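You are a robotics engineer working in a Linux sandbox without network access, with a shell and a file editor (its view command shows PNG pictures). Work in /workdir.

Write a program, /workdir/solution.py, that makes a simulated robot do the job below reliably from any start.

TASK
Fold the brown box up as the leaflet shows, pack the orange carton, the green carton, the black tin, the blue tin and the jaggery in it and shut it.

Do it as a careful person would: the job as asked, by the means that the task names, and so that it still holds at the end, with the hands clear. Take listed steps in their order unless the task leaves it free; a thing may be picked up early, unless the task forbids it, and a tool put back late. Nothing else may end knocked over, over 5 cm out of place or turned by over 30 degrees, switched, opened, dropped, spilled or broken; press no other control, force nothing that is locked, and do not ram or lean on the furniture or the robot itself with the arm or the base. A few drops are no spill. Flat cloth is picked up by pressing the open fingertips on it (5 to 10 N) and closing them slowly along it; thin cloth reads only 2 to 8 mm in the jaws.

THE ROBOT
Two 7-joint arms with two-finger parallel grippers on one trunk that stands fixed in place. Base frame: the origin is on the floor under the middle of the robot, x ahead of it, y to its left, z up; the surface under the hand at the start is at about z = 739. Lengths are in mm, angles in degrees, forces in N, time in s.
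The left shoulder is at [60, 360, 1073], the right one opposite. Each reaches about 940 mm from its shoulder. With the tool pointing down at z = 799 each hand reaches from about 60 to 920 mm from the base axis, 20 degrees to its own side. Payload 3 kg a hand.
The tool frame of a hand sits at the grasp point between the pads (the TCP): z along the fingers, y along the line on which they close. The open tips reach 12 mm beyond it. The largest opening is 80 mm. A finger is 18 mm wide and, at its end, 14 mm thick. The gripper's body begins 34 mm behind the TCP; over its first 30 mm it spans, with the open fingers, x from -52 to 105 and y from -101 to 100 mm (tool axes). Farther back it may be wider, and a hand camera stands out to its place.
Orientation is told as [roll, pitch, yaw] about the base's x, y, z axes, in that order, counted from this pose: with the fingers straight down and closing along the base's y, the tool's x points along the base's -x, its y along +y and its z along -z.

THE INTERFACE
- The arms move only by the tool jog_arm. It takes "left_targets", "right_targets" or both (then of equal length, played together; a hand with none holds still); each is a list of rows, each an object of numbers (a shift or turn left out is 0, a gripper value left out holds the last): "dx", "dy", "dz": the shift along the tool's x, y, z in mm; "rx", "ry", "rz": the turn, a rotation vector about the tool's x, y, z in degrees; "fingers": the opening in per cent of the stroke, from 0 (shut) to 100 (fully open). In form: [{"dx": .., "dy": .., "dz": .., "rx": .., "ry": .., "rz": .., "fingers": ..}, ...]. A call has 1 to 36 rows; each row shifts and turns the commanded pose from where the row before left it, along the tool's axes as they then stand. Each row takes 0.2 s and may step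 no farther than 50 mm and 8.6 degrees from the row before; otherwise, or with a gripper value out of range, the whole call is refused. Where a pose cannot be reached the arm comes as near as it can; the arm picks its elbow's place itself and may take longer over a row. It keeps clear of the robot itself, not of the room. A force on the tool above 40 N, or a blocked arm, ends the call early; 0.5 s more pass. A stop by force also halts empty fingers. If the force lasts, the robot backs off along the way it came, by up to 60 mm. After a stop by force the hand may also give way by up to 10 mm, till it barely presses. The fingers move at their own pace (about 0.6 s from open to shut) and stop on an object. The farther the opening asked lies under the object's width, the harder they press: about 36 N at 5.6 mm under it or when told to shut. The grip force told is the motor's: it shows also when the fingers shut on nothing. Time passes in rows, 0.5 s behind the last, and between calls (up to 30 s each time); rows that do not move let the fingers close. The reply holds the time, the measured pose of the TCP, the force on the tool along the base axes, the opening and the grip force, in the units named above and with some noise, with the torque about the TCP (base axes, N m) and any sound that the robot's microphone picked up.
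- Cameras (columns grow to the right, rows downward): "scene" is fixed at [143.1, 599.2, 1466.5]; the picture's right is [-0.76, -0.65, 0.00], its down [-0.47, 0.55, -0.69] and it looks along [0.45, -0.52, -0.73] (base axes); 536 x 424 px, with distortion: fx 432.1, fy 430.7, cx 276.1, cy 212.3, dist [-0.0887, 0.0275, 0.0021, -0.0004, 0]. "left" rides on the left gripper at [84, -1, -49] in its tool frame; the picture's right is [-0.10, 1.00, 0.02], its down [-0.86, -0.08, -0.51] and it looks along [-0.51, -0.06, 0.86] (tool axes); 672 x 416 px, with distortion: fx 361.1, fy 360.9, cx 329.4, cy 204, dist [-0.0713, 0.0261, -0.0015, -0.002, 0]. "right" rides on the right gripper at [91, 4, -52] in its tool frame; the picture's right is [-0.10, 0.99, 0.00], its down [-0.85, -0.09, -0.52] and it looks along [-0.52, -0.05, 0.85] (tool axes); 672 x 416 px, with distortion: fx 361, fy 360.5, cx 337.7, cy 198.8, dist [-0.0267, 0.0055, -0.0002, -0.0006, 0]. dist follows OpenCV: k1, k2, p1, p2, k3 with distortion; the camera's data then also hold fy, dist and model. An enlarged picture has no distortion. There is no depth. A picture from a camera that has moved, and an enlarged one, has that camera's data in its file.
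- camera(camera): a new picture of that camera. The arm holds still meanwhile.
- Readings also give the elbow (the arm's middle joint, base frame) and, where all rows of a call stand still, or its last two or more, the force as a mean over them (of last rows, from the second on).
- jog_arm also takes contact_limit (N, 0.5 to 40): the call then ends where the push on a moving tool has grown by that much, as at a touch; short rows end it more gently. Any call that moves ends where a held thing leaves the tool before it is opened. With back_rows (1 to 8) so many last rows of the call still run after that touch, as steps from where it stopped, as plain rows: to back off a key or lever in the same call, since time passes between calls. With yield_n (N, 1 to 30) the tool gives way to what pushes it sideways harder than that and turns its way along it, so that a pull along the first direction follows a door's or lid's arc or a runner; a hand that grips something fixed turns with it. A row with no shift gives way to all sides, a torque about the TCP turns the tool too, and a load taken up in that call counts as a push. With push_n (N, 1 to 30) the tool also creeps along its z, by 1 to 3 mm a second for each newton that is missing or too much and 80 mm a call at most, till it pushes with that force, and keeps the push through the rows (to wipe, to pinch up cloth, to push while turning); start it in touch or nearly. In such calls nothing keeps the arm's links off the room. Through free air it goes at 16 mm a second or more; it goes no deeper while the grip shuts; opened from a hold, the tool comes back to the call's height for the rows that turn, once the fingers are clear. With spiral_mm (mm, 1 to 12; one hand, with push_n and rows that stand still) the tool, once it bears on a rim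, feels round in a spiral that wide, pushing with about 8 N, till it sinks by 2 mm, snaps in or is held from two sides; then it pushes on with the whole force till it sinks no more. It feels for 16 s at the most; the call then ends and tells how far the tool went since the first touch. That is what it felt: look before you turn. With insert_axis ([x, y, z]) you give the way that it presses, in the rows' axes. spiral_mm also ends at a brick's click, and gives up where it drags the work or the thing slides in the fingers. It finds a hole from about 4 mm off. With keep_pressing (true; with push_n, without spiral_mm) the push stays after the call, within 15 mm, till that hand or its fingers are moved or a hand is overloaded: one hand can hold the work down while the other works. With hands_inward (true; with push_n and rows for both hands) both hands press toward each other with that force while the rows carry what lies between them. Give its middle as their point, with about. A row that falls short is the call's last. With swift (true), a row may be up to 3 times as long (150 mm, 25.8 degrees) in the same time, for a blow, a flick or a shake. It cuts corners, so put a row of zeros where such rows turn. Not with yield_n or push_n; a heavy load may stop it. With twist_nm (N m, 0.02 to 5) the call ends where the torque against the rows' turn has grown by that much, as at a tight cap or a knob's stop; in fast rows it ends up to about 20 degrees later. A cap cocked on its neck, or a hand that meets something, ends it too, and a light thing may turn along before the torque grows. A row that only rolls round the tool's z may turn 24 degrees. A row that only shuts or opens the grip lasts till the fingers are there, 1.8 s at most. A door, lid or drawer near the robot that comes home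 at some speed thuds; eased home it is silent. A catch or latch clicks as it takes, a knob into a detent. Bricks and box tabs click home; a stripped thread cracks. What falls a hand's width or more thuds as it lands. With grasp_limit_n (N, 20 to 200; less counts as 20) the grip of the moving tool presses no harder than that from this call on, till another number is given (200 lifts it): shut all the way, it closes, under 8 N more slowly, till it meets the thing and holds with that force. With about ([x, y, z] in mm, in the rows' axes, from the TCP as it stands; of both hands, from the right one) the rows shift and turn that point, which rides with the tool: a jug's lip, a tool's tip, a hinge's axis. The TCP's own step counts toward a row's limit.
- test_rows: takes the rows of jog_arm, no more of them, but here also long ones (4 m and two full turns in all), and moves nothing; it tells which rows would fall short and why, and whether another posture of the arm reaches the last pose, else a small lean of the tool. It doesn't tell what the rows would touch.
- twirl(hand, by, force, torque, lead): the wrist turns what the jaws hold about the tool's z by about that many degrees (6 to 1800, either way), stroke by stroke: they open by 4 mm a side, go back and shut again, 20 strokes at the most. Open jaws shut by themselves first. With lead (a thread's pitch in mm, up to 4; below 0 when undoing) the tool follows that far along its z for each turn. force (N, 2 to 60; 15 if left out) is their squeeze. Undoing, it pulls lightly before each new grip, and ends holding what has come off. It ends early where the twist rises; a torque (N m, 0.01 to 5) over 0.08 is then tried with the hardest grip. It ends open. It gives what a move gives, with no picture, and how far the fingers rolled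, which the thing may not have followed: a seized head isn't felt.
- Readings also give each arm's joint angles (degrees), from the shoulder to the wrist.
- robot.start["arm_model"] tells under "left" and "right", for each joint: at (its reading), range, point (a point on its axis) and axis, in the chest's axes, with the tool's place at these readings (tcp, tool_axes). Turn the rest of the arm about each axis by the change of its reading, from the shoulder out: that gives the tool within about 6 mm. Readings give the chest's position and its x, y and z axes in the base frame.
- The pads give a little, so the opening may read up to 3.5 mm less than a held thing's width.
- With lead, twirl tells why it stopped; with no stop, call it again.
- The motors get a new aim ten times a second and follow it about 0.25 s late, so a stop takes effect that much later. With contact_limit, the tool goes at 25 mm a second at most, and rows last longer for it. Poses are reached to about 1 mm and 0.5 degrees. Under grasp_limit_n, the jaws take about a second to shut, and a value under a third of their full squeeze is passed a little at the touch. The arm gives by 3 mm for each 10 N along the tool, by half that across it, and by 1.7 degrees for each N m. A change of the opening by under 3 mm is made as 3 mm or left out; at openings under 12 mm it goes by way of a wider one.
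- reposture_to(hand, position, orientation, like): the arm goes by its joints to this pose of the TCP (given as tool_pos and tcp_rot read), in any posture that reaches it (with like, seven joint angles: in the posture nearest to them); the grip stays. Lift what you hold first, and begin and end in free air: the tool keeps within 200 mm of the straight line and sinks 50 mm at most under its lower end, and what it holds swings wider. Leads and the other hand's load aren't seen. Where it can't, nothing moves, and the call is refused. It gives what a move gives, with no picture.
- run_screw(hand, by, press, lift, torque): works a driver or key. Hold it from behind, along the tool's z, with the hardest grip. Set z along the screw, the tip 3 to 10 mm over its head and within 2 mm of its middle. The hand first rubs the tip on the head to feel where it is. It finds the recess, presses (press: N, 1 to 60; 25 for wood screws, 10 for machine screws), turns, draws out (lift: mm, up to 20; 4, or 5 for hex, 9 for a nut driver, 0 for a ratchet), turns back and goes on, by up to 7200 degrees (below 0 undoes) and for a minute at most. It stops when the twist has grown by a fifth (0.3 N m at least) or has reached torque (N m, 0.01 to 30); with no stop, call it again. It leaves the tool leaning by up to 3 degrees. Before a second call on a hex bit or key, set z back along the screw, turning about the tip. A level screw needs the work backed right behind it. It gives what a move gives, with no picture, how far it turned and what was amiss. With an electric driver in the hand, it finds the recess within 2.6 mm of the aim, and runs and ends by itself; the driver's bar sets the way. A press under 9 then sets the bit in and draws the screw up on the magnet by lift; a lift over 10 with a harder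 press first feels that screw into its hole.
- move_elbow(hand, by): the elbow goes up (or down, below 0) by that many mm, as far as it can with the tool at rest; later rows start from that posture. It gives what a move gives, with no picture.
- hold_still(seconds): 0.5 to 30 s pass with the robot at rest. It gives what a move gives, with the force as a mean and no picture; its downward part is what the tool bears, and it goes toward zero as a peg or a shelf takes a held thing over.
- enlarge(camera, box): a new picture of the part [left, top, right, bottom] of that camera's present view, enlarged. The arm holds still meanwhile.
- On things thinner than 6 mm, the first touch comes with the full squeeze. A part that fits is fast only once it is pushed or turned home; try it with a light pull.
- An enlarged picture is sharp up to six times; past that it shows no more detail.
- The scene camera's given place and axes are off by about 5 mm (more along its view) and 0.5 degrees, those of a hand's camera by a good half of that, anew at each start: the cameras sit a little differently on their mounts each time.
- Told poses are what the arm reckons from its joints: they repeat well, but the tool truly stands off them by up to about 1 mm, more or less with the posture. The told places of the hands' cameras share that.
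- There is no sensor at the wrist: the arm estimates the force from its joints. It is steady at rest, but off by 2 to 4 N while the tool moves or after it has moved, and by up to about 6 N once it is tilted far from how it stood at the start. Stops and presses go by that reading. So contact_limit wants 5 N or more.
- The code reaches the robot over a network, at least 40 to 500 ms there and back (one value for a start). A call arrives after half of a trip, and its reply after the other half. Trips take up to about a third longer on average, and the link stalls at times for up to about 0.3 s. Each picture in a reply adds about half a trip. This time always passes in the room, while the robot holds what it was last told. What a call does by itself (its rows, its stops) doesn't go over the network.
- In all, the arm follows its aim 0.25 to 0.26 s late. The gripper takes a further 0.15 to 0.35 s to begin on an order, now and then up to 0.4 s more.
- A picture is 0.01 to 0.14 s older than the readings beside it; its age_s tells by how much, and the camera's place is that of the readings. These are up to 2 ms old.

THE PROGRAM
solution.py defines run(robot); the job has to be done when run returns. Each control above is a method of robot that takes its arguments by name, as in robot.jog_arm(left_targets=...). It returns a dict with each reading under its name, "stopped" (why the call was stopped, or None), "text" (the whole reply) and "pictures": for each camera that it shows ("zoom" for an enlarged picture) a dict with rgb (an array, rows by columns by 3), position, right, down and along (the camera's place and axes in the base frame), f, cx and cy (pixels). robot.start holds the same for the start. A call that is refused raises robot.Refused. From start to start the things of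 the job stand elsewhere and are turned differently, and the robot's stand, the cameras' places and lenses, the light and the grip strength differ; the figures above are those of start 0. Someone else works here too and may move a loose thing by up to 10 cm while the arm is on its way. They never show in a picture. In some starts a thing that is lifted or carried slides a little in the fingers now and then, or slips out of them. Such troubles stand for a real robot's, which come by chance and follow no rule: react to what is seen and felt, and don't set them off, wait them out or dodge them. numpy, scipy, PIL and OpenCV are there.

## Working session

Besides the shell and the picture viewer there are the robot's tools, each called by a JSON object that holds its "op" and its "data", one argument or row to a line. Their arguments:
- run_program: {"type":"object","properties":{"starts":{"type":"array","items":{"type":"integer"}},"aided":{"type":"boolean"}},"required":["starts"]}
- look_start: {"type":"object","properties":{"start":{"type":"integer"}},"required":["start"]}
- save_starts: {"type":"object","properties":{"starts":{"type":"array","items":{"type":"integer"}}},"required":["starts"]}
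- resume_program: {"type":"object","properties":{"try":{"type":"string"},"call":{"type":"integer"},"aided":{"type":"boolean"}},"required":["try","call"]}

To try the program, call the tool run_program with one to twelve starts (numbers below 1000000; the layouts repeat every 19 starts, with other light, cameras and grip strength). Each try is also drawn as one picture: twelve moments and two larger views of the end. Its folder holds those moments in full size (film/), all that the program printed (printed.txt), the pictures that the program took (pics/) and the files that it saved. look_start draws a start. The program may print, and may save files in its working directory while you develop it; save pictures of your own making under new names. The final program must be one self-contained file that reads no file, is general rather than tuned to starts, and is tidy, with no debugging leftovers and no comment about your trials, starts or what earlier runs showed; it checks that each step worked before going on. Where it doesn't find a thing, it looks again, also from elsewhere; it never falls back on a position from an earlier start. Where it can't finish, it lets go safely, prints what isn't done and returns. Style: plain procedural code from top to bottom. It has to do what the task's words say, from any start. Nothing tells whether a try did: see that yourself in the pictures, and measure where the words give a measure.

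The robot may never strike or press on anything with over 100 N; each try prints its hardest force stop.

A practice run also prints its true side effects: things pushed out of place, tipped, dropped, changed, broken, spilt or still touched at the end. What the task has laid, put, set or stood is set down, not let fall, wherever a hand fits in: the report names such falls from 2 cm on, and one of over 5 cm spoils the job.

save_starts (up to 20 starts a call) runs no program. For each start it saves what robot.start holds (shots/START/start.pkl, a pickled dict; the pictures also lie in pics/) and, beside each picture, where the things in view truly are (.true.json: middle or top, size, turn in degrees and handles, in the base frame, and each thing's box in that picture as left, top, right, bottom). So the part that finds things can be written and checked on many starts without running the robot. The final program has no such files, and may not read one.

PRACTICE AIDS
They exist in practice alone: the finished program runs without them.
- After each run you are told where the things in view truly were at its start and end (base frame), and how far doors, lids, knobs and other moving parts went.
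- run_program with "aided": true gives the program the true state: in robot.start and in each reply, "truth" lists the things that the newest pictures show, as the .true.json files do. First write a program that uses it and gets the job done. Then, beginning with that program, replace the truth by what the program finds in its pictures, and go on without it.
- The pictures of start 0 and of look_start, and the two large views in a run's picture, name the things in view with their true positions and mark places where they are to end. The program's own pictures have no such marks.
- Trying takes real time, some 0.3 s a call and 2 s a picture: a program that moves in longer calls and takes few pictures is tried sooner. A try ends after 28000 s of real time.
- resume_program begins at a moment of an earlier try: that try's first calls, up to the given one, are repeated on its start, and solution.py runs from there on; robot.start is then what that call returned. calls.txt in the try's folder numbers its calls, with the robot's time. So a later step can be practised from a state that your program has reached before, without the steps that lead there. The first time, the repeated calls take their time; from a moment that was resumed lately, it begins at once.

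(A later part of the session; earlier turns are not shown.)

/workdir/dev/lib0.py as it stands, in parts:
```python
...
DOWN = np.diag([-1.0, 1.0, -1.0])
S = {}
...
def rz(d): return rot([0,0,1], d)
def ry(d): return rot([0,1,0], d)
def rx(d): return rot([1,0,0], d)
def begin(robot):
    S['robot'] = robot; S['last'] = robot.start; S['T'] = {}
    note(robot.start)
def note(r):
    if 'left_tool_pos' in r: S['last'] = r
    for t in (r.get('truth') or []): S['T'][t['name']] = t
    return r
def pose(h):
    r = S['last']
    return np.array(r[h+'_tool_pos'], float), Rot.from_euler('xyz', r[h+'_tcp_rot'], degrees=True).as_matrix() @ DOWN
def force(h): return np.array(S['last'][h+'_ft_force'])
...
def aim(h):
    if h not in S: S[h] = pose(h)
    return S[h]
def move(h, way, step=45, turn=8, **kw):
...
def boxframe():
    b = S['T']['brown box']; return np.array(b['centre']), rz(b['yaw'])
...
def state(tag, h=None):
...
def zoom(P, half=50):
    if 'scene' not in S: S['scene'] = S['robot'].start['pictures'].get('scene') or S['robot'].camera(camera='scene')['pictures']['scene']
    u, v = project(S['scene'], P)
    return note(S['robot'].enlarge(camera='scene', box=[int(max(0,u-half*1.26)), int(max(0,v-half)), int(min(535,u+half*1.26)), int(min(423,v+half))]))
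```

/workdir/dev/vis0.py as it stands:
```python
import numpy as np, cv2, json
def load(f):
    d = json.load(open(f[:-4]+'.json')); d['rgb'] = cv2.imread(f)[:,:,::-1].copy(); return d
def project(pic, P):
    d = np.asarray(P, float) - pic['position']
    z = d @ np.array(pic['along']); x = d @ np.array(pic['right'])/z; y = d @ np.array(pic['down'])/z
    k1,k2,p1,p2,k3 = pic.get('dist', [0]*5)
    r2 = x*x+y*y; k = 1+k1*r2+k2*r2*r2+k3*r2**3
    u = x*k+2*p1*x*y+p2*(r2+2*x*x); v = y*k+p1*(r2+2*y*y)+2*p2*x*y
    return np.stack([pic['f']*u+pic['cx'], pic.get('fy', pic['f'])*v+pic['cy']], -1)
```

{"op": "run_program", "data": {
  "starts": [16],
  "aided": true
}}

```text
start 16: the program ran to its end; ended at 32 s after 21 calls; force stops 0; side effects: remedy box is still touched; picture: runs/010_start16/film.png
truly, at the start (base frame, mm): brown box middle [518.0, 111.0, 740.0], turned -86.0 degrees; orange carton middle [744.0, -231.0, 756.0], turned 180.0 degrees; brown box inside top [520.0, 111.0, 742.0], turned -86.0 degrees; green carton middle [721.0, -153.0, 756.0], turned 133.0 degrees; black tin middle [598.0, -153.0, 756.0], turned 74.0 degrees; blue tin middle [646.0, -273.0, 756.0], turned 70.0 degrees; jaggery middle [525.0, -240.0, 757.0], turned -138.0 degrees; yellow towel middle [407.0, -579.0, 759.0], its own corners [[430.0, -688.0, 739.0], [479.0, -633.0, 753.0], [352.0, -453.0, 739.0], [437.0, -653.0, 782.0]], 18% lying open; remedy board middle [633.0, -220.0, 742.0], turned -79.0 degrees; brown box front wall middle [414.0, 103.0, 740.0], turned to -0.0 degrees (shut 90.0, open 0.0); brown box back wall middle [622.0, 118.0, 740.0], turned to -0.0 degrees (shut 90.0, open 0.0); brown box right side middle [527.0, -5.0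, 740.0], turned to 0.0 degrees (shut 90.0, open 0.0); brown box left side middle [510.0, 227.0, 740.0], turned to 0.0 degrees (shut 90.0, open 0.0); brown box wall top middle [386.0, 101.0, 740.0], turned to -0.0 degrees (shut 90.0, open 0.0); brown box right front ear middle [422.0, -13.0, 740.0], turned to -0.0 degrees (shut 90.0, open 0.0); brown box left front ear middle [405.0, 220.0, 740.0], turned to -0.0 degrees (shut 90.0, open 0.0)
truly, at the end (base frame, mm): brown box middle [519.0, 110.0, 740.0], turned -86.0 degrees; orange carton middle [744.0, -231.0, 756.0], turned 180.0 degrees; brown box inside top [521.0, 110.0, 742.0], turned -86.0 degrees; green carton middle [721.0, -153.0, 756.0], turned 133.0 degrees; black tin middle [598.0, -153.0, 756.0], turned 74.0 degrees; brown box left side middle [511.0, 227.0, 742.0], turned to 4.0 degrees (shut 90.0, open 0.0); brown box right side middle [528.0, -6.0, 740.0], turned to 0.6 degrees (shut 90.0, open 0.0); brown box left front ear middle [406.0, 219.0, 742.0], turned to 0.0 degrees (shut 90.0, open 0.0); brown box left back ear middle [614.0, 234.0, 742.0], turned to 0.0 degrees (shut 90.0, open 0.0); brown box right back ear middle [631.0, 2.0, 740.0], turned to 0.0 degrees (shut 90.0, open 0.0); brown box right front ear middle [423.0, -14.0, 740.0], turned to 0.0 degrees (shut 90.0, open 0.0); brown box back wall middle [623.0, 118.0, 740.0], turned to 0.0 degrees (shut 90.0, open 0.0); brown box front wall middle [415.0, 103.0, 740.0], turned to 0.0 degrees (shut 90.0, open 0.0); brown box wall top middle [387.0, 100.0, 740.0], turned to -0.0 degrees (shut 90.0, open 0.0); brown box inner wall middle [359.0, 98.0, 740.0], turned to -0.0 degrees (shut 90.0, open 0.0); brown box right lid wing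 middle [733.0, 20.0, 740.0], turned to 0.1 degrees (shut 90.0, open 0.0)
truly, parts that move: brown box front wall turns from 90 (shut) to 0 (open) degrees: -0 at the start, -0 to -0 on the way, 0 at the end; brown box back wall turns from 90 (shut) to 0 (open) degrees: -0 at the start, -0 to 0.2 on the way, 0 at the end; brown box right side turns from 90 (shut) to 0 (open) degrees: 0 at the start, 0 to 0.6 on the way, 0.6 at the end; brown box left side turns from 90 (shut) to 0 (open) degrees: 0 at the start, 0 to 13.8 on the way, 4 at the end; brown box wall top turns from 90 (shut) to 0 (open) degrees: -0 at the start, -0 to -0 on the way, -0 at the end; brown box right front ear turns from 90 (shut) to 0 (open) degrees: -0 at the start, -0 to -0 on the way, 0 at the end; brown box left front ear turns from 90 (shut) to 0 (open) degrees: -0 at the start, -0 to -0 on the way, 0 at the end; brown box left back ear turns from 90 (shut) to 0 (open) degrees: 0 at the start, 0 to 0 on the way, 0 at the end
hold         t=8 r p=[74.7  0.3 15.3] F=[ 4.3 -4.3 19.9] g=60.4/1 box[518, 111, 740] y-86 t0
side6        t=12 l p=[-149.2   -0.8   12.3] F=[-11.3   1.2   0.6] g=0.0/26 box[519, 110, 740] y-86 t0
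a3           t=13 l p=[-148.9   -0.6   13.9] F=[-11.    1.1  -0.7] g=0.0/25 box[519, 110, 740] y-86 t0 LS=2
a6           t=14 l p=[-149.1   -0.5   15.7] F=[-10.9   0.1  -0.3] g=0.0/25 box[519, 110, 740] y-86 t0 LS=4
a12          t=15 l p=[-143.2   -0.5   20.9] F=[-1.4 -0.6 -0.4] g=0.0/26 box[519, 110, 740] y-86 t0 LS=1
pad3         t=20 l p=[-117.    -0.    17.2] F=[-4.8 -2.5  1.5] g=50.5/2 box[519, 110, 740] y-86 t0 LS=1
a3           t=22 l p=[-116.     0.1   20. ] F=[-0.4 -1.2 -0.1] g=50.2/0 box[519, 110, 740] y-86 t0 LS=1
a6           t=22 l p=[-115.6   -0.4   22. ] F=[0.1 0.3 1.2] g=50.2/0 box[519, 110, 740] y-86 t0 LS=1
pad6         t=26 l p=[-116.4   -0.1   17.3] F=[-9.8  0.9  4.8] g=51.7/4 box[519, 111, 740] y-86 t0 LS=1
a3           t=27 l p=[-116.6   -0.3   17.8] F=[-9.8  0.5 -0.1] g=51.7/4 box[519, 111, 740] y-86 t0 LS=2
a6           t=28 l p=[-116.5   -0.2   20.3] F=[-11.    1.3  -1.8] g=51.7/4 box[519, 111, 740] y-86 t0 LS=5
a12          t=29 l p=[-115.7   -0.2   24.6] F=[-12.    0.4  -2.3] g=51.7/5 box[519, 111, 740] y-86 t0 LS=9
a20          t=31 l p=[-114.6   -0.1   30.4] F=[-12.9   1.4  -1. ] g=52.1/5 box[519, 110, 741] y-86 t1 LS=14 RS=1
a30          t=32 l p=[-106.6   -0.4   38.6] F=[-0.4  0.3 -1.6] g=50.2/0 box[519, 110, 740] y-86 t0 LS=4 RS=1
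```

```bash
cd /workdir; cat > dev/e2.py <<'EOF'
def ang(n): return S['T']['brown box '+n]['now']
def run(robot):
    begin(robot)
    h = 'left'
    for press, gs in ((-2, 50), (-5, 50), (-5, 47)):
        c, B = boxframe(); c[2] -= 1.5; S['c'], S['B'] = c, B
        W = lambda x, y, z: c + B @ [x, y, z]
        R0 = B @ rz(90) @ DOWN     # jaws close along box X
        def at(x, z, g, tilt, y=0, gc=None):
            Q = B @ ry(tilt) @ B.T
            z += max(0,14*np.sin(np.radians(tilt)))
            return (W(x, y, z) + Q @ B @ [-g/2, 0, 12.2], Q @ R0, g if gc is None else gc)
        move(h, [at(-84, 40, 62, -2.7), at(-84, 8, 62, -2.7)])
        if press == -2: zoom(W(-120, 0, 20), 35)
        move(h, [at(-84, press, 62, -2.7)], step=2); state('touch', h)
        for x, g, t, gc in ((-88.5, 53, -2.7, gs), (-88.5, 53, 1, gs), (-88.5, 53, 6, gs), (-88.5, 53, 12, gs), (-88.5, 53, 20, gs), (-88.5, 47, 20, 44), (-88.5, 35, 20, 35)):
            move(h, [at(x, press, g, t, gc=gc)], turn=1.5); state('g%d t%d' % (gc, t), h)
            if ang('left side') < t/3: break
        else: break
        move(h, [at(-84, 20, 62, 0)])
    zoom(W(-120, 0, 20), 35)
EOF
cat dev/lib0.py dev/e2.py > solution.py
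```

```text
(no output)
```

{"op": "run_program", "data": {
  "starts": [16],
  "aided": true
}}

```text
start 16: the program ran to its end; ended at 25 s after 20 calls; force stops 1, the hardest at 42 N; side effects: the hand isn't clear of remedy box; picture: runs/011_start16/film.png
truly, at the start (base frame, mm): brown box middle [518.0, 111.0, 740.0], turned -86.0 degrees; orange carton middle [744.0, -231.0, 756.0], turned 180.0 degrees; brown box inside top [520.0, 111.0, 742.0], turned -86.0 degrees; green carton middle [721.0, -153.0, 756.0], turned 133.0 degrees; black tin middle [598.0, -153.0, 756.0], turned 74.0 degrees; blue tin middle [646.0, -273.0, 756.0], turned 70.0 degrees; jaggery middle [525.0, -240.0, 757.0], turned -138.0 degrees; yellow towel middle [407.0, -579.0, 759.0], its own corners [[430.0, -688.0, 739.0], [479.0, -633.0, 753.0], [352.0, -453.0, 739.0], [437.0, -653.0, 782.0]], 18% lying open; remedy board middle [633.0, -220.0, 742.0], turned -79.0 degrees; brown box front wall middle [414.0, 103.0, 740.0], turned to -0.0 degrees (shut 90.0, open 0.0); brown box back wall middle [622.0, 118.0, 740.0], turned to -0.0 degrees (shut 90.0, open 0.0); brown box right side middle [527.0, -5.0, 740.0], turned to 0.0 degrees (shut 90.0, open 0.0); brown box left side middle [510.0, 227.0, 740.0], turned to 0.0 degrees (shut 90.0, open 0.0); brown box wall top middle [386.0, 101.0, 740.0], turned to -0.0 degrees (shut 90.0, open 0.0); brown box right front ear middle [422.0, -13.0, 740.0], turned to -0.0 degrees (shut 90.0, open 0.0); brown box left front ear middle [405.0, 220.0, 740.0], turned to -0.0 degrees (shut 90.0, open 0.0)
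truly, at the end (base frame, mm): brown box middle [521.0, 103.0, 740.0], turned -86.0 degrees; orange carton middle [744.0, -231.0, 756.0], turned 180.0 degrees; brown box inside top [522.0, 103.0, 742.0], turned -86.0 degrees; green carton middle [721.0, -153.0, 756.0], turned 133.0 degrees; black tin middle [598.0, -153.0, 756.0], turned 74.0 degrees; blue tin middle [646.0, -273.0, 756.0], turned 70.0 degrees; jaggery middle [525.0, -240.0, 757.0], turned -138.0 degrees; brown box left side middle [512.0, 219.0, 740.0], turned to 0.1 degrees (shut 90.0, open 0.0); brown box left back ear middle [615.0, 227.0, 740.0], turned to 0.0 degrees (shut 90.0, open 0.0); brown box left front ear middle [407.0, 211.0, 740.0], turned to 0.1 degrees (shut 90.0, open 0.0); brown box back wall middle [625.0, 111.0, 740.0], turned to -0.0 degrees (shut 90.0, open 0.0); brown box front wall middle [417.0, 94.0, 740.0], turned to 0.2 degrees (shut 90.0, open 0.0); brown box wall top middle [388.0, 92.0, 740.0], turned to -0.0 degrees (shut 90.0, open 0.0); brown box inner wall middle [360.0, 90.0, 740.0], turned to -0.0 degrees (shut 90.0, open 0.0); brown box left lid wing middle [718.0, 224.0, 740.0], turned to 0.0 degrees (shut 90.0, open 0.0); brown box right side middle [530.0, -14.0, 740.0], turned to 0.0 degrees (shut 90.0, open 0.0)
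truly, parts that move: brown box front wall turns from 90 (shut) to 0 (open) degrees: -0 at the start, -0 to 0.2 on the way, 0.2 at the end; brown box back wall turns from 90 (shut) to 0 (open) degrees: -0 at the start, -0 to -0 on the way, -0 at the end; brown box right side turns from 90 (shut) to 0 (open) degrees: 0 at the start, 0 to 0 on the way, 0 at the end; brown box left side turns from 90 (shut) to 0 (open) degrees: 0 at the start, 0 to 8 on the way, 0.1 at the end; brown box wall top turns from 90 (shut) to 0 (open) degrees: -0 at the start, -0 to -0 on the way, -0 at the end; brown box right front ear turns from 90 (shut) to 0 (open) degrees: -0 at the start, -0 to -0 on the way, -0 at the end; brown box left front ear turns from 90 (shut) to 0 (open) degrees: -0 at the start, -0 to 0.1 on the way, 0.1 at the end; brown box left back ear turns from 90 (shut) to 0 (open) degrees: 0 at the start, 0 to 0 on the way, 0 at the end
touch        t=4 l p=[-115.7   -0.1   13.8] F=[-1.8 -3.5 13.5] g=61.9/0 box[518, 111, 740] y-86 t0
g50 t-2      t=5 l p=[-115.8    0.2   13.9] F=[-1.1 -1.6 13.7] g=50.5/2 box[519, 110, 740] y-86 t0
g50 t1       t=6 l p=[-115.     0.4   15.1] F=[-2.2 -1.8  9.1] g=50.5/1 box[519, 110, 740] y-86 t0 LS=2
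g50 t6       t=7 l p=[-113.3    0.2   17.9] F=[-1.9 -3.5  7.3] g=49.8/0 box[519, 110, 740] y-86 t0 LS=1
touch        t=12 l p=[-115.4   -0.5   13.8] F=[-2.3 -5.9 20.2] g=61.9/0 box[518, 110, 740] y-86 t0 LS=1
g50 t-2      t=13 l p=[-115.2    0.6   13.9] F=[-1.2 -4.1 19.6] g=51.3/4 box[519, 109, 740] y-86 t0 LS=1
g50 t1       t=14 l p=[-114.8    0.6   14.5] F=[-2.2 -3.7 16.7] g=51.3/5 box[519, 109, 740] y-86 t0 LS=3
g50 t6       t=15 l p=[-113.4    0.5   17.4] F=[-2.3 -1.1 13.9] g=50.9/4 box[519, 109, 740] y-86 t0 LS=8
g50 t12      t=17 l p=[-111.1    0.6   20.9] F=[-0.2 -2.2 11.8] g=49.4/0 box[519, 109, 740] y-86 t0
touch        t=20 l p=[-115.5   -0.1   13.7] F=[-3.3 -7.1 23.6] g=62.3/0 box[519, 105, 740] y-86 t0
g47 t-2      t=22 l p=[-116.1    0.7   14.1] F=[ 0.2 -0.5  2.3] g=47.5/0 box[520, 103, 740] y-85 t0 STOP:stopped in row 1 (left hand): the force on the tool passed its limit a
g47 t1       t=23 l p=[-115.3    1.5   15. ] F=[-5.  -4.9 16.4] g=47.1/0 box[521, 103, 740] y-86 t0
```

```bash
cd /workdir; cat > dev/e5.py <<'EOF'
def ang(n): return S['T']['brown box '+n]['now']
def run(robot):
    begin(robot)
    c, B = boxframe(); c[2] -= 1.5; S['c'], S['B'] = c, B
    W = lambda x, y, z: c + B @ [x, y, z]
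    RR = B @ rz(90) @ DOWN    # camera towards -Y
    RP = B @ ry(-3) @ rz(-90) @ DOWN
    h = 'left'
    move('left', [(W(-110, 60, 150), B @ DOWN, 78), (W(-110, 65, 100), RP, 78)]); state('l', h)
    move('right', [(W(250, -65, 200), RR, 40), (W(-40, -65, 100), RR, 40), (W(-40, -65, 20), RR, 40)])
    move('right', [(W(-40, -65, 7), RR, 40)], step=3); state('hold', 'right')
    zoom(W(-120, 0, 20), 55)
    R, g, off, pre = RP, 78, ry(-3) @ [39, 0, 12.2] + [0, 0, 0.7], 6
    def P(a, r, dz=0): return (W(-91.5-r*np.cos(np.radians(a)), 65, r*np.sin(np.radians(a))+dz) + B @ off, R, g)
    def pr(tag):
        print(tag, (pose(h)[0]-c)@B-off, force(h)@B, 'LS %.1f' % ang('left side'), S['T']['brown box']['centre'], S['last']['stopped'] or '')
    move(h, [P(0, 55, 8)])
    move(h, [P(0, 55), P(0, 50.2-pre)], step=2); pr('pre')
    for a in (4, 8, 12, 16, 20, 25, 30, 40, 50):
        move(h, [P(a, 50.2-pre)], step=2); pr('a%d' % a)
        if ang('left side') < a/3: return
    zoom(W(-120, 0, 20), 55)
    Q = lambda x, z: (W(x, 65, z) + B @ off, R, g)
    move(h, [Q(-150, 25), Q(-150, 15)], step=10); pr('off')
    for a in (70, 90):
        move(h, [Q(-93-50*np.cos(np.radians(a)), 20)], step=5); pr('a%d' % a)
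        move(h, [Q(-135, 20)], step=15); pr('off')
    for a in (105, 120, 135):
        move(h, [Q(-93, 30), Q(-93-35*np.cos(np.radians(a)), 2.5+35*np.sin(np.radians(a)))], step=8); pr('a%d' % a)
        move(h, [Q(-125, 30)], step=15); pr('off')
    note(robot.hold_still(seconds=20)); pr('wait')
    zoom(W(-100, 0, 20), 55)
EOF
cat dev/lib0.py dev/e5.py > solution.py
```

```text
(no output)
```

{"op": "run_program", "data": {
  "starts": [16],
  "aided": true
}}

```text
start 16: the program ran to its end; ended at 17 s after 7 calls; force stops 0; side effects: the hand isn't clear of remedy box; picture: runs/012_start16/film.png
truly, at the start (base frame, mm): brown box middle [518.0, 111.0, 740.0], turned -86.0 degrees; orange carton middle [744.0, -231.0, 756.0], turned 180.0 degrees; brown box inside top [520.0, 111.0, 742.0], turned -86.0 degrees; green carton middle [721.0, -153.0, 756.0], turned 133.0 degrees; black tin middle [598.0, -153.0, 756.0], turned 74.0 degrees; blue tin middle [646.0, -273.0, 756.0], turned 70.0 degrees; jaggery middle [525.0, -240.0, 757.0], turned -138.0 degrees; yellow towel middle [407.0, -579.0, 759.0], its own corners [[430.0, -688.0, 739.0], [479.0, -633.0, 753.0], [352.0, -453.0, 739.0], [437.0, -653.0, 782.0]], 18% lying open; remedy board middle [633.0, -220.0, 742.0], turned -79.0 degrees; brown box front wall middle [414.0, 103.0, 740.0], turned to -0.0 degrees (shut 90.0, open 0.0); brown box back wall middle [622.0, 118.0, 740.0], turned to -0.0 degrees (shut 90.0, open 0.0); brown box right side middle [527.0, -5.0, 740.0], turned to 0.0 degrees (shut 90.0, open 0.0); brown box left side middle [510.0, 227.0, 740.0], turned to 0.0 degrees (shut 90.0, open 0.0); brown box wall top middle [386.0, 101.0, 740.0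], turned to -0.0 degrees (shut 90.0, open 0.0); brown box right front ear middle [422.0, -13.0, 740.0], turned to -0.0 degrees (shut 90.0, open 0.0); brown box left front ear middle [405.0, 220.0, 740.0], turned to -0.0 degrees (shut 90.0, open 0.0)
truly, at the end (base frame, mm): brown box middle [519.0, 105.0, 740.0], turned -86.0 degrees; orange carton middle [744.0, -231.0, 756.0], turned 180.0 degrees; brown box inside top [520.0, 105.0, 742.0], turned -86.0 degrees; green carton middle [721.0, -153.0, 756.0], turned 133.0 degrees; black tin middle [598.0, -153.0, 756.0], turned 74.0 degrees; brown box left back ear middle [614.0, 229.0, 740.0], turned to 0.0 degrees (shut 90.0, open 0.0); brown box left side middle [510.0, 222.0, 740.0], turned to -0.0 degrees (shut 90.0, open 0.0); brown box back wall middle [623.0, 113.0, 740.0], turned to -0.0 degrees (shut 90.0, open 0.0); brown box front wall middle [415.0, 98.0, 740.0], turned to 0.0 degrees (shut 90.0, open 0.0); brown box wall top middle [386.0, 96.0, 740.0], turned to -0.0 degrees (shut 90.0, open 0.0); brown box left lid wing middle [717.0, 226.0, 740.0], turned to 0.0 degrees (shut 90.0, open 0.0); brown box inner wall middle [358.0, 94.0, 740.0], turned to -0.0 degrees (shut 90.0, open 0.0); brown box right front ear middle [422.0, -18.0, 740.0], turned to 0.0 degrees (shut 90.0, open 0.0); brown box right side middle [527.0, -11.0, 740.0], turned to 0.0 degrees (shut 90.0, open 0.0); brown box left front ear middle [406.0, 214.0, 740.0], turned to 0.0 degrees (shut 90.0, open 0.0); brown box lid middle [721.0, 120.0, 740.0], turned to 0.0 degrees (shut 90.0, open 0.0)
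truly, parts that move: brown box front wall turns from 90 (shut) to 0 (open) degrees: -0 at the start, -0 to -0 on the way, 0 at the end; brown box back wall turns from 90 (shut) to 0 (open) degrees: -0 at the start, -0 to -0 on the way, -0 at the end; brown box right side turns from 90 (shut) to 0 (open) degrees: 0 at the start, 0 to 0 on the way, 0 at the end; brown box left side turns from 90 (shut) to 0 (open) degrees: 0 at the start, 0 to 0 on the way, -0 at the end; brown box wall top turns from 90 (shut) to 0 (open) degrees: -0 at the start, -0 to -0 on the way, -0 at the end; brown box right front ear turns from 90 (shut) to 0 (open) degrees: -0 at the start, -0 to -0 on the way, 0 at the end; brown box left front ear turns from 90 (shut) to 0 (open) degrees: -0 at the start, -0 to -0 on the way, 0 at the end; brown box left back ear turns from 90 (shut) to 0 (open) degrees: 0 at the start, 0 to 0 on the way, 0 at the end
l            t=5 l p=[-110.4   64.4   99.8] F=[-0.9 -0.6  1.3] g=80.2/0 box[518, 111, 740] y-86 t0
hold         t=12 r p=[ 18.4 -65.4 107.2] F=[-0.8 -0.   1.3] g=39.9/0 box[518, 111, 740] y-86 t0
pre [-135.5   65.2    0.6] [-1.4 -1.   0. ] LS -0.0 [519.0, 105.0, 740.0] 
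a4 [-135.5   64.6    2.7] [-2.  -1.3 -1.1] LS -0.0 [519.0, 105.0, 740.0]
```

```bash
cd /workdir; cat > dev/e6.py <<'EOF'
def run(robot):
    begin(robot)
    P = np.array([550, 60, 950.])
    def probe(name, RL, RR, d=(0,-1,0), off=(0,0,0)):
        d = np.array(d, float)
        move('right', [(P + [0,-400,0], aim('right')[1])])
        move('left', [(P, RL, 0)])
        move('right', [(P + [0,-400,0], RR, 0), (P + off + d*330, RR, 0)])
        r = move('right', [(P + off + d*10, RR, 0)], step=20)
        t = [l for l in r['text'].split('\n') if 'short' in l or 'clear' in l]
        print(name, pose('right')[0]-P, pose('left')[0]-P, str(t)[:330 if name=='a' else 0], force('right'))
        S['right'] = pose('right')
        r = move('right', [(P + off + d*330, RR, 0)])
        if name == 'a': print(pose('right')[0]-P)
    L, R = rz(-90) @ DOWN, rz(90) @ DOWN
    probe('a', L, R)
    probe('tiltR20', L, rx(20) @ R)
    probe('tiltR40', L, rx(40) @ R)
    probe('tilt both 20', rx(-20) @ L, rx(20) @ R)
    probe('tilt both 35', rx(-35) @ L, rx(35) @ R)
    probe('end to end', DOWN, DOWN)
    probe('T', L, DOWN)
    probe('T tilt40', rx(-40) @ L, DOWN)
    probe('cam in', L, rz(-90) @ DOWN)
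EOF
cat dev/lib0.py dev/e6.py > solution.py
```

```text
(no output)
```

{"op": "run_program", "data": {
  "starts": [16]
}}

```text
start 16: the program ran to its end; ended at 97 s after 45 calls; force stops 3, the hardest at 56 N; side effects: none; picture: runs/013_start16/film.png
truly, at the start (base frame, mm): brown box middle [518.0, 111.0, 740.0], turned -86.0 degrees; orange carton middle [744.0, -231.0, 756.0], turned 180.0 degrees; brown box inside top [520.0, 111.0, 742.0], turned -86.0 degrees; green carton middle [721.0, -153.0, 756.0], turned 133.0 degrees; black tin middle [598.0, -153.0, 756.0], turned 74.0 degrees; blue tin middle [646.0, -273.0, 756.0], turned 70.0 degrees; jaggery middle [525.0, -240.0, 757.0], turned -138.0 degrees; yellow towel middle [407.0, -579.0, 759.0], its own corners [[430.0, -688.0, 739.0], [479.0, -633.0, 753.0], [352.0, -453.0, 739.0], [437.0, -653.0, 782.0]], 18% lying open; remedy board middle [633.0, -220.0, 742.0], turned -79.0 degrees; brown box front wall middle [414.0, 103.0, 740.0], turned to -0.0 degrees (shut 90.0, open 0.0); brown box back wall middle [622.0, 118.0, 740.0], turned to -0.0 degrees (shut 90.0, open 0.0); brown box right side middle [527.0, -5.0, 740.0], turned to 0.0 degrees (shut 90.0, open 0.0); brown box left side middle [510.0, 227.0, 740.0], turned to 0.0 degrees (shut 90.0, open 0.0); brown box wall top middle [386.0, 101.0, 740.0], turned to -0.0 degrees (shut 90.0, open 0.0); brown box right front ear middle [422.0, -13.0, 740.0], turned to -0.0 degrees (shut 90.0, open 0.0); brown box left front ear middle [405.0, 220.0, 740.0], turned to -0.0 degrees (shut 90.0, open 0.0)
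truly, at the end (base frame, mm): brown box middle [518.0, 111.0, 740.0], turned -86.0 degrees; orange carton middle [744.0, -231.0, 756.0], turned 180.0 degrees; brown box inside top [520.0, 111.0, 742.0], turned -86.0 degrees; green carton middle [721.0, -153.0, 756.0], turned 133.0 degrees; black tin middle [598.0, -153.0, 756.0], turned 74.0 degrees; blue tin middle [646.0, -273.0, 756.0], turned 70.0 degrees; jaggery middle [525.0, -240.0, 757.0], turned -138.0 degrees; brown box back wall middle [622.0, 118.0, 740.0], turned to -0.0 degrees (shut 90.0, open 0.0); remedy board middle [633.0, -220.0, 742.0], turned -79.0 degrees; brown box right side middle [527.0, -5.0, 740.0], turned to 0.0 degrees (shut 90.0, open 0.0); brown box left side middle [510.0, 227.0, 740.0], turned to 0.0 degrees (shut 90.0, open 0.0); brown box right back ear middle [630.0, 2.0, 740.0], turned to 0.0 degrees (shut 90.0, open 0.0); brown box left back ear middle [613.0, 235.0, 740.0], turned to 0.0 degrees (shut 90.0, open 0.0); brown box lid middle [721.0, 125.0, 740.0], turned to 0.0 degrees (shut 90.0, open 0.0); brown box front wall middle [414.0, 103.0, 740.0], turned to -0.0 degrees (shut 90.0, open 0.0); brown box wall top middle [386.0, 101.0, 740.0], turned to -0.0 degrees (shut 90.0, open 0.0)
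truly, parts that move: brown box front wall turns from 90 (shut) to 0 (open) degrees: -0 at the start, -0 to -0 on the way, -0 at the end; brown box back wall turns from 90 (shut) to 0 (open) degrees: -0 at the start, -0 to -0 on the way, -0 at the end; brown box right side turns from 90 (shut) to 0 (open) degrees: 0 at the start, 0 to 0 on the way, 0 at the end; brown box left side turns from 90 (shut) to 0 (open) degrees: 0 at the start, 0 to 0 on the way, 0 at the end; brown box wall top turns from 90 (shut) to 0 (open) degrees: -0 at the start, -0 to -0 on the way, -0 at the end; brown box right front ear turns from 90 (shut) to 0 (open) degrees: -0 at the start, -0 to -0 on the way, -0 at the end; brown box left front ear turns from 90 (shut) to 0 (open) degrees: -0 at the start, -0 to -0 on the way, -0 at the end; brown box right back ear turns from 90 (shut) to 0 (open) degrees: 0 at the start, 0 to 0 on the way, 0 at the end
a [   0.5 -101.2   -0.5] [ 1.   2.4 -1.1] ['right hand out of reach, approached as far as the arm can: row 12 (row 12: the arm would meet the other arm; short by 10.0 mm and 0.0 degrees)'] [-0.2 -3.7  0.6]
[  -0.9 -328.9    1. ]
tiltR20 [  4.5 -61.7  -1.4] [ 5.8 17.8 -3.1]  [-0.5  0.1  1.6]
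tiltR40 [  5.4 -23.3   1.4] [10.1 30.  -3.9]  [ -2.3 -31.5  -1.4]
tilt both 20 [  0.6 -27.2  -1.5] [11.9 35.7 -4.8]  [-0.4  0.2  1.4]
tilt both 35 [  0.8 -10.7   0.1] [11.6 34.5 -4.4]  [-0.7 -0.6  0.2]
end to end [   2.2 -142.9   -1.8] [14.9 48.9 -5. ]  [ -0.6 -33.5   0.1]
T [  -2.6 -127.     1.3] [11.7 34.7 -4.1]  [-0.7  0.8  1.7]
T tilt40 [  4.2 -45.3  -2.6] [18.3 54.3 -2.6]  [-0.4  1.  -0.5]
cam in [   0.9 -101.5    1.4] [18.  53.9 -2.4]  [ 1.5  0.5 -0.1]
```

```bash
cd /workdir; python3 - <<'EOF'
import sys; sys.path.insert(0,'dev')
from vis0 import *
import pickle
out=[]
for s in range(19):
    st=pickle.load(open(f'shots/{s}/start.pkl','rb'))
    pic=st['pictures']['scene']
    b=[t for t in json.load(open(f'shots/{s}/pics/000_scene.true.json'))['things'] if t['name']=='brown box'][0]
    k=3.4
    Y,X=np.meshgrid(np.arange(650,-550,-k),np.arange(1150,150,-k))
    uv=project(pic,np.stack([X,Y,0*X+b['centre'][2]],-1)).astype(np.float32)
    im=cv2.remap(pic['rgb'],uv[...,0],uv[...,1],cv2.INTER_LINEAR)
    for x in range(200,1101,100):
        for y in range(-500,601,100): cv2.circle(im,(int((650-y)/k),int((1150-x)/k)),3 if (x==500 and y==0) else 1,(0,255,255),-1)
    cv2.putText(im,str(s),(3,20),0,0.7,(255,0,0),2)
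    out.append(im)
out.append(0*im)
cv2.imwrite('/tmp/m.png',np.vstack([np.hstack(out[i:i+5]) for i in range(0,20,5)])[:,:,::-1])
EOF
```

```text
(no output)
```

View /tmp/m.png

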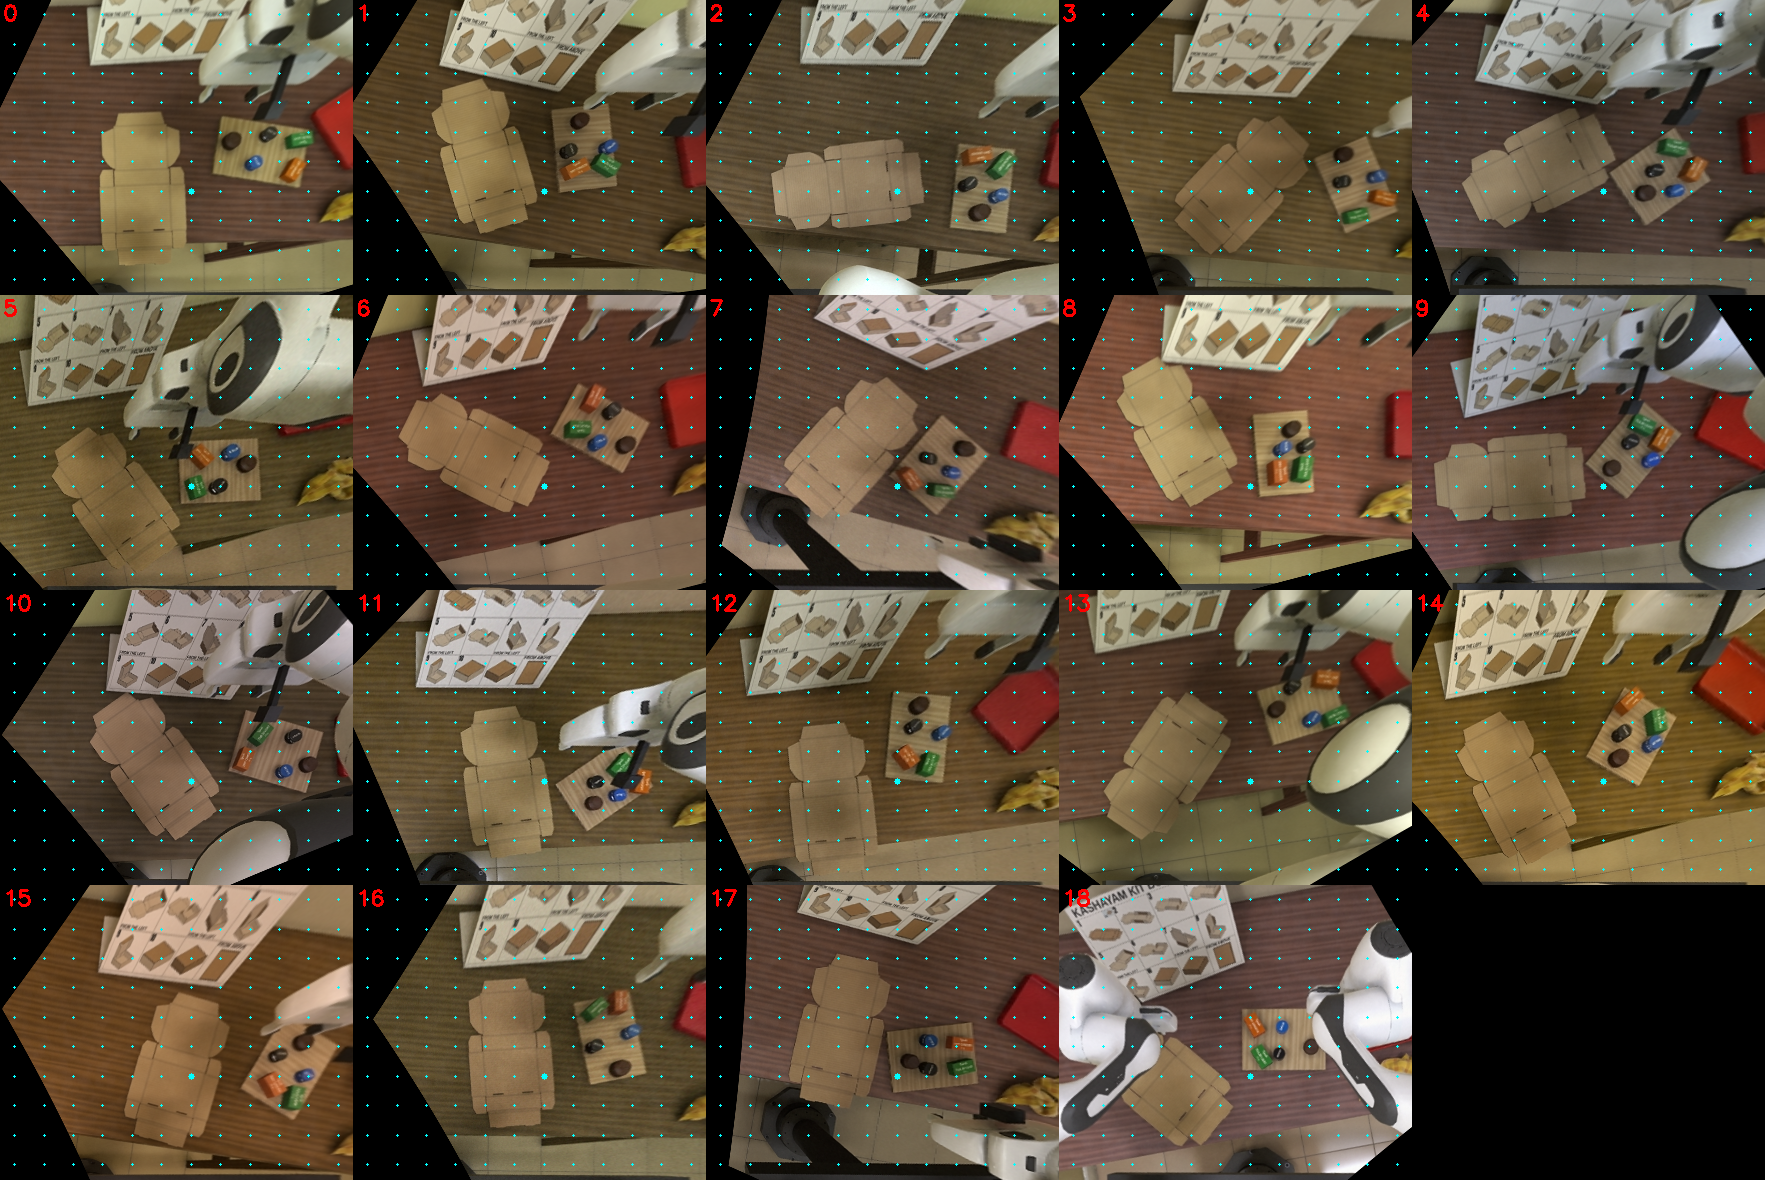

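{"op": "save_starts", "data": {
  "starts": [19,20,21,22,23,24,25,26,27,28,29,30,31,32,33,34,35,36,37]
}}

```text
shots/19: start.pkl, pics/000_scene.true.json, pics/000_right.true.json, pics/000_left.true.json
shots/20: start.pkl, pics/000_scene.true.json, pics/000_right.true.json, pics/000_left.true.json
shots/21: start.pkl, pics/000_scene.true.json, pics/000_right.true.json, pics/000_left.true.json
shots/22: start.pkl, pics/000_scene.true.json, pics/000_right.true.json, pics/000_left.true.json
shots/23: start.pkl, pics/000_scene.true.json, pics/000_right.true.json, pics/000_left.true.json
shots/24: start.pkl, pics/000_scene.true.json, pics/000_right.true.json, pics/000_left.true.json
shots/25: start.pkl, pics/000_scene.true.json, pics/000_right.true.json, pics/000_left.true.json
shots/26: start.pkl, pics/000_scene.true.json, pics/000_right.true.json, pics/000_left.true.json
shots/27: start.pkl, pics/000_scene.true.json, pics/000_right.true.json, pics/000_left.true.json
shots/28: start.pkl, pics/000_scene.true.json, pics/000_right.true.json, pics/000_left.true.json
shots/29: start.pkl, pics/000_scene.true.json, pics/000_right.true.json, pics/000_left.true.json
shots/30: start.pkl, pics/000_scene.true.json, pics/000_right.true.json, pics/000_left.true.json
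shots/31: start.pkl, pics/000_scene.true.json, pics/000_right.true.json, pics/000_left.true.json
shots/32: start.pkl, pics/000_scene.true.json, pics/000_right.true.json, pics/000_left.true.json
shots/33: start.pkl, pics/000_scene.true.json, pics/000_right.true.json, pics/000_left.true.json
shots/34: start.pkl, pics/000_scene.true.json, pics/000_right.true.json, pics/000_left.true.json
shots/35: start.pkl, pics/000_scene.true.json, pics/000_right.true.json, pics/000_left.true.json
shots/36: start.pkl, pics/000_scene.true.json, pics/000_right.true.json, pics/000_left.true.json
shots/37: start.pkl, pics/000_scene.true.json, pics/000_right.true.json, pics/000_left.true.json
```

```bash
cd /workdir; python3 - <<'EOF'
import json, pickle, numpy as np
for s in (0,19,1,20,2,21,13,32,18,37):
    T={}
    for c in ['scene','left','right']:
        for t in json.load(open(f'shots/{s}/pics/000_{c}.true.json'))['things']: T[t['name']]=t
    st=pickle.load(open(f'shots/{s}/start.pkl','rb'))
    b=T['brown box']
    print(s,b['centre'],b['size'],b['yaw'], [ [int(x) for x in T[k]['centre'][:2]] for k in ['orange carton','green carton','black tin','blue tin','jaggery'] if k in T], st['left_tool_pos'], st['pictures']['scene']['position'])
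EOF
```

```text
0 [442.0, 171.0, 740.0] [183.0, 158.0, 3.0] -88.0 [[556, -305], [654, -326], [674, -228], [581, -179], [655, -110]] [564.1, 152.8, 1015.5] [ 143.1  599.2 1466.5]
19 [442.0, 171.0, 740.0] [183.0, 158.0, 3.0] -88.0 [[556, -305], [654, -326], [674, -228], [581, -179], [655, -110]] [533.2, 121.2, 1075.4] [ 107.3  580.6 1459.4]
1 [561.0, 181.0, 751.0] [183.0, 158.0, 3.0] -73.0 [[575, -97], [588, -197], [635, -75], [648, -207], [737, -114]] [544.9, 182.3, 1069.6] [ 242.8  689.8 1418.2]
20 [561.0, 181.0, 751.0] [183.0, 158.0, 3.0] -73.0 [[575, -97], [588, -197], [635, -75], [648, -207], [737, -114]] [546.4, 213.8, 1079.7] [ 309.2  670.8 1480.5]
2 [522.0, 116.0, 735.0] [183.0, 158.0, 3.0] 7.0 [[603, -233], [572, -313], [509, -203], [471, -303], [417, -244]] [480.4, 61.5, 1009.8] [  69.1  689.7 1395.3]
21 [522.0, 116.0, 735.0] [183.0, 158.0, 3.0] 7.0 [[603, -233], [572, -313], [509, -203], [471, -303], [417, -244]] [518.7, 128.8, 983.2] [  34.9  639.  1395.3]
13 [606.0, 252.0, 733.0] [183.0, 158.0, 3.0] 56.0 [[835, -233], [713, -264], [813, -124], [703, -188], [738, -74]] [657.0, 193.9, 1010.1] [ 131.4  674.6 1557.8]
32 [605.0, 253.0, 733.0] [183.0, 158.0, 3.0] 56.0 [[835, -233], [713, -264], [813, -123], [703, -188], [738, -74]] [495.2, 234.5, 1056.8] [ 613.6 -480.7 1723.3]
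18 [446.0, 258.0, 744.0] [183.0, 158.0, 3.0] -40.0 [[666, -11], [560, -35], [569, -93], [659, -103], [595, -201]] [562.6, 264.6, 1008.0] [ 296.2  -51.6 1792. ]
37 [447.0, 257.0, 744.0] [183.0, 158.0, 3.0] -40.0 [[666, -11], [560, -35], [569, -93], [659, -104], [595, -201]] [497.0, 207.8, 995.8] [  33.4  772.6 1380.7]
```

```bash
cd /workdir; python3 - <<'EOF'
s=open('dev/e5.py').read()
s=s.replace("RR = B @ rz(90) @ DOWN","RR = B @ rx(-20) @ rz(-90) @ DOWN").replace("RP = B @ ry(-3) @ rz(-90) @ DOWN","RP = B @ ry(-3) @ rz(90) @ DOWN")
s=s.replace("move('left', [(W(-110, 60, 150), B @ DOWN, 78), (W(-110, 65, 100), RP, 78)])","move('left', [(W(-110, -50, 100), RP, 75)])")
s=s.replace("RR = B @ rx(-20) @ rz(-90) @ DOWN","RR = B @ rx(-25) @ rz(90) @ DOWN")
s=s.replace("W(250, -65, 200)","W(250, 70, 200)").replace("W(-40, -65,","W(-40, 70,").replace(", 65, ",", -50, ").replace("RP, 78, ry(-3) @ [39,","RP, 75, ry(-3) @ [37.5,")
open('dev/e5.py','w').write(s)
EOF
cat dev/lib0.py dev/e5.py > solution.py
```

```text
(no output)
```

{"op": "run_program", "data": {
  "starts": [16],
  "aided": true
}}

```text
start 16: the program ran to its end; ended at 12 s after 7 calls; force stops 0; side effects: the hand isn't clear of remedy box; picture: runs/015_start16/film.png
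truly, at the start (base frame, mm): brown box middle [518.0, 111.0, 740.0], turned -86.0 degrees; orange carton middle [744.0, -231.0, 756.0], turned 180.0 degrees; brown box inside top [520.0, 111.0, 742.0], turned -86.0 degrees; green carton middle [721.0, -153.0, 756.0], turned 133.0 degrees; black tin middle [598.0, -153.0, 756.0], turned 74.0 degrees; blue tin middle [646.0, -273.0, 756.0], turned 70.0 degrees; jaggery middle [525.0, -240.0, 757.0], turned -138.0 degrees; yellow towel middle [407.0, -579.0, 759.0], its own corners [[430.0, -688.0, 739.0], [479.0, -633.0, 753.0], [352.0, -453.0, 739.0], [437.0, -653.0, 782.0]], 18% lying open; remedy board middle [633.0, -220.0, 742.0], turned -79.0 degrees; brown box front wall middle [414.0, 103.0, 740.0], turned to -0.0 degrees (shut 90.0, open 0.0); brown box back wall middle [622.0, 118.0, 740.0], turned to -0.0 degrees (shut 90.0, open 0.0); brown box right side middle [527.0, -5.0, 740.0], turned to 0.0 degrees (shut 90.0, open 0.0); brown box left side middle [510.0, 227.0, 740.0], turned to 0.0 degrees (shut 90.0, open 0.0); brown box wall top middle [386.0, 101.0, 740.0], turned to -0.0 degrees (shut 90.0, open 0.0); brown box right front ear middle [422.0, -13.0, 740.0], turned to -0.0 degrees (shut 90.0, open 0.0); brown box left front ear middle [405.0, 220.0, 740.0], turned to -0.0 degrees (shut 90.0, open 0.0)
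truly, at the end (base frame, mm): brown box middle [519.0, 106.0, 740.0], turned -85.0 degrees; orange carton middle [744.0, -231.0, 756.0], turned 180.0 degrees; brown box inside top [521.0, 106.0, 742.0], turned -85.0 degrees; green carton middle [721.0, -153.0, 756.0], turned 133.0 degrees; black tin middle [598.0, -153.0, 756.0], turned 74.0 degrees; blue tin middle [646.0, -273.0, 756.0], turned 70.0 degrees; jaggery middle [525.0, -240.0, 757.0], turned -138.0 degrees; brown box left side middle [510.0, 222.0, 740.0], turned to -0.0 degrees (shut 90.0, open 0.0); brown box left front ear middle [405.0, 213.0, 740.0], turned to 0.0 degrees (shut 90.0, open 0.0); brown box back wall middle [623.0, 115.0, 740.0], turned to -0.0 degrees (shut 90.0, open 0.0); brown box front wall middle [416.0, 97.0, 740.0], turned to 0.0 degrees (shut 90.0, open 0.0); brown box left back ear middle [613.0, 231.0, 740.0], turned to 0.0 degrees (shut 90.0, open 0.0); brown box wall top middle [387.0, 95.0, 740.0], turned to -0.0 degrees (shut 90.0, open 0.0); brown box inner wall middle [359.0, 92.0, 740.0], turned to -0.0 degrees (shut 90.0, open 0.0); brown box lid middle [722.0, 123.0, 740.0], turned to 0.0 degrees (shut 90.0, open 0.0); brown box left lid wing middle [716.0, 229.0, 740.0], turned to 0.0 degrees (shut 90.0, open 0.0)
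truly, parts that move: brown box front wall turns from 90 (shut) to 0 (open) degrees: -0 at the start, -0 to -0 on the way, 0 at the end; brown box back wall turns from 90 (shut) to 0 (open) degrees: -0 at the start, -0 to -0 on the way, -0 at the end; brown box right side turns from 90 (shut) to 0 (open) degrees: 0 at the start, 0 to 0 on the way, 0 at the end; brown box left side turns from 90 (shut) to 0 (open) degrees: 0 at the start, 0 to 0 on the way, -0 at the end; brown box wall top turns from 90 (shut) to 0 (open) degrees: -0 at the start, -0 to -0 on the way, -0 at the end; brown box right front ear turns from 90 (shut) to 0 (open) degrees: -0 at the start, -0 to -0 on the way, -0 at the end; brown box left front ear turns from 90 (shut) to 0 (open) degrees: -0 at the start, -0 to -0 on the way, 0 at the end; brown box left back ear turns from 90 (shut) to 0 (open) degrees: 0 at the start, 0 to 0 on the way, 0 at the end
l            t=2 l p=[-110.1  -50.3  100.1] F=[ 0.   1.6 -1. ] g=74.9/0 box[518, 111, 740] y-86 t0
hold         t=7 r p=[-36.3  68.5  87.7] F=[-0.4  0.1  1.1] g=39.9/0 box[518, 111, 740] y-86 t0
pre [-135.7  -49.8    0.6] [-2.4  0.8 -0.9] LS -0.0 [519.0, 106.0, 740.0] 
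a4 [-136.   -50.3    2.9] [ 0.   0.5 -0.4] LS -0.0 [519.0, 106.0, 740.0]
```

```bash
cd /workdir; cat > dev/e5.py <<'EOF'
def ang(n): return S['T']['brown box '+n]['now']
def run(robot):
    begin(robot)
    c, B = boxframe(); c[2] -= 1.5; S['c'], S['B'] = c, B
    W = lambda x, y, z: c + B @ [x, y, z]
    RL = B @ DOWN              # camera towards -X
    RR = B @ ry(35) @ rz(180) @ DOWN    # camera towards +X
    h = 'left'
    move('left', [(W(-160, 0, 100), RL, 0)])
    move('right', [(W(250, 0, 200), B @ rz(135) @ DOWN, 60), (W(-10, 0, 100), RR, 60), (W(-10, 0, 25), RR, 60)])
    move('right', [(W(-10, 0, 10), RR, 60)], step=3); state('hold', 'right')
    zoom(W(-120, 0, 20), 55)
    R, g, off, pre = RL, 0, np.array([-9, 0, 12.2]), 6
    def P(a, r, dz=0): return (W(-91.5-r*np.cos(np.radians(a)), 0, r*np.sin(np.radians(a))+dz) + B @ off, R, g)
    def pr(tag):
        print(tag, (pose(h)[0]-c)@B-off, force(h)@B, 'LS %.1f' % ang('left side'), S['T']['brown box']['centre'], S['last']['stopped'] or '')
    move(h, [P(0, 55, 8)])
    move(h, [P(0, 55), P(0, 50.2-pre)], step=2); pr('pre')
    for a in (4, 8, 12, 16, 20, 25, 30, 40, 50):
        move(h, [P(a, 50.2-pre)], step=2); pr('a%d' % a)
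        if ang('left side') < a/3: return
    zoom(W(-120, 0, 20), 55)
    Q = lambda x, z: (W(x, 0, z) + B @ off, R, g)
    move(h, [Q(-150, 25), Q(-150, 15)], step=10); pr('off')
    for a in (70, 90):
        move(h, [Q(-93-50*np.cos(np.radians(a)), 20)], step=5); pr('a%d' % a)
        move(h, [Q(-135, 20)], step=15); pr('off')
    for a in (105, 120, 135):
        move(h, [Q(-93, 30), Q(-93-35*np.cos(np.radians(a)), 2.5+35*np.sin(np.radians(a)))], step=8); pr('a%d' % a)
        move(h, [Q(-125, 30)], step=15); pr('off')
    note(robot.hold_still(seconds=20)); pr('wait')
    zoom(W(-100, 0, 20), 55)
EOF
cat dev/lib0.py dev/e5.py > solution.py
```

```text
(no output)
```

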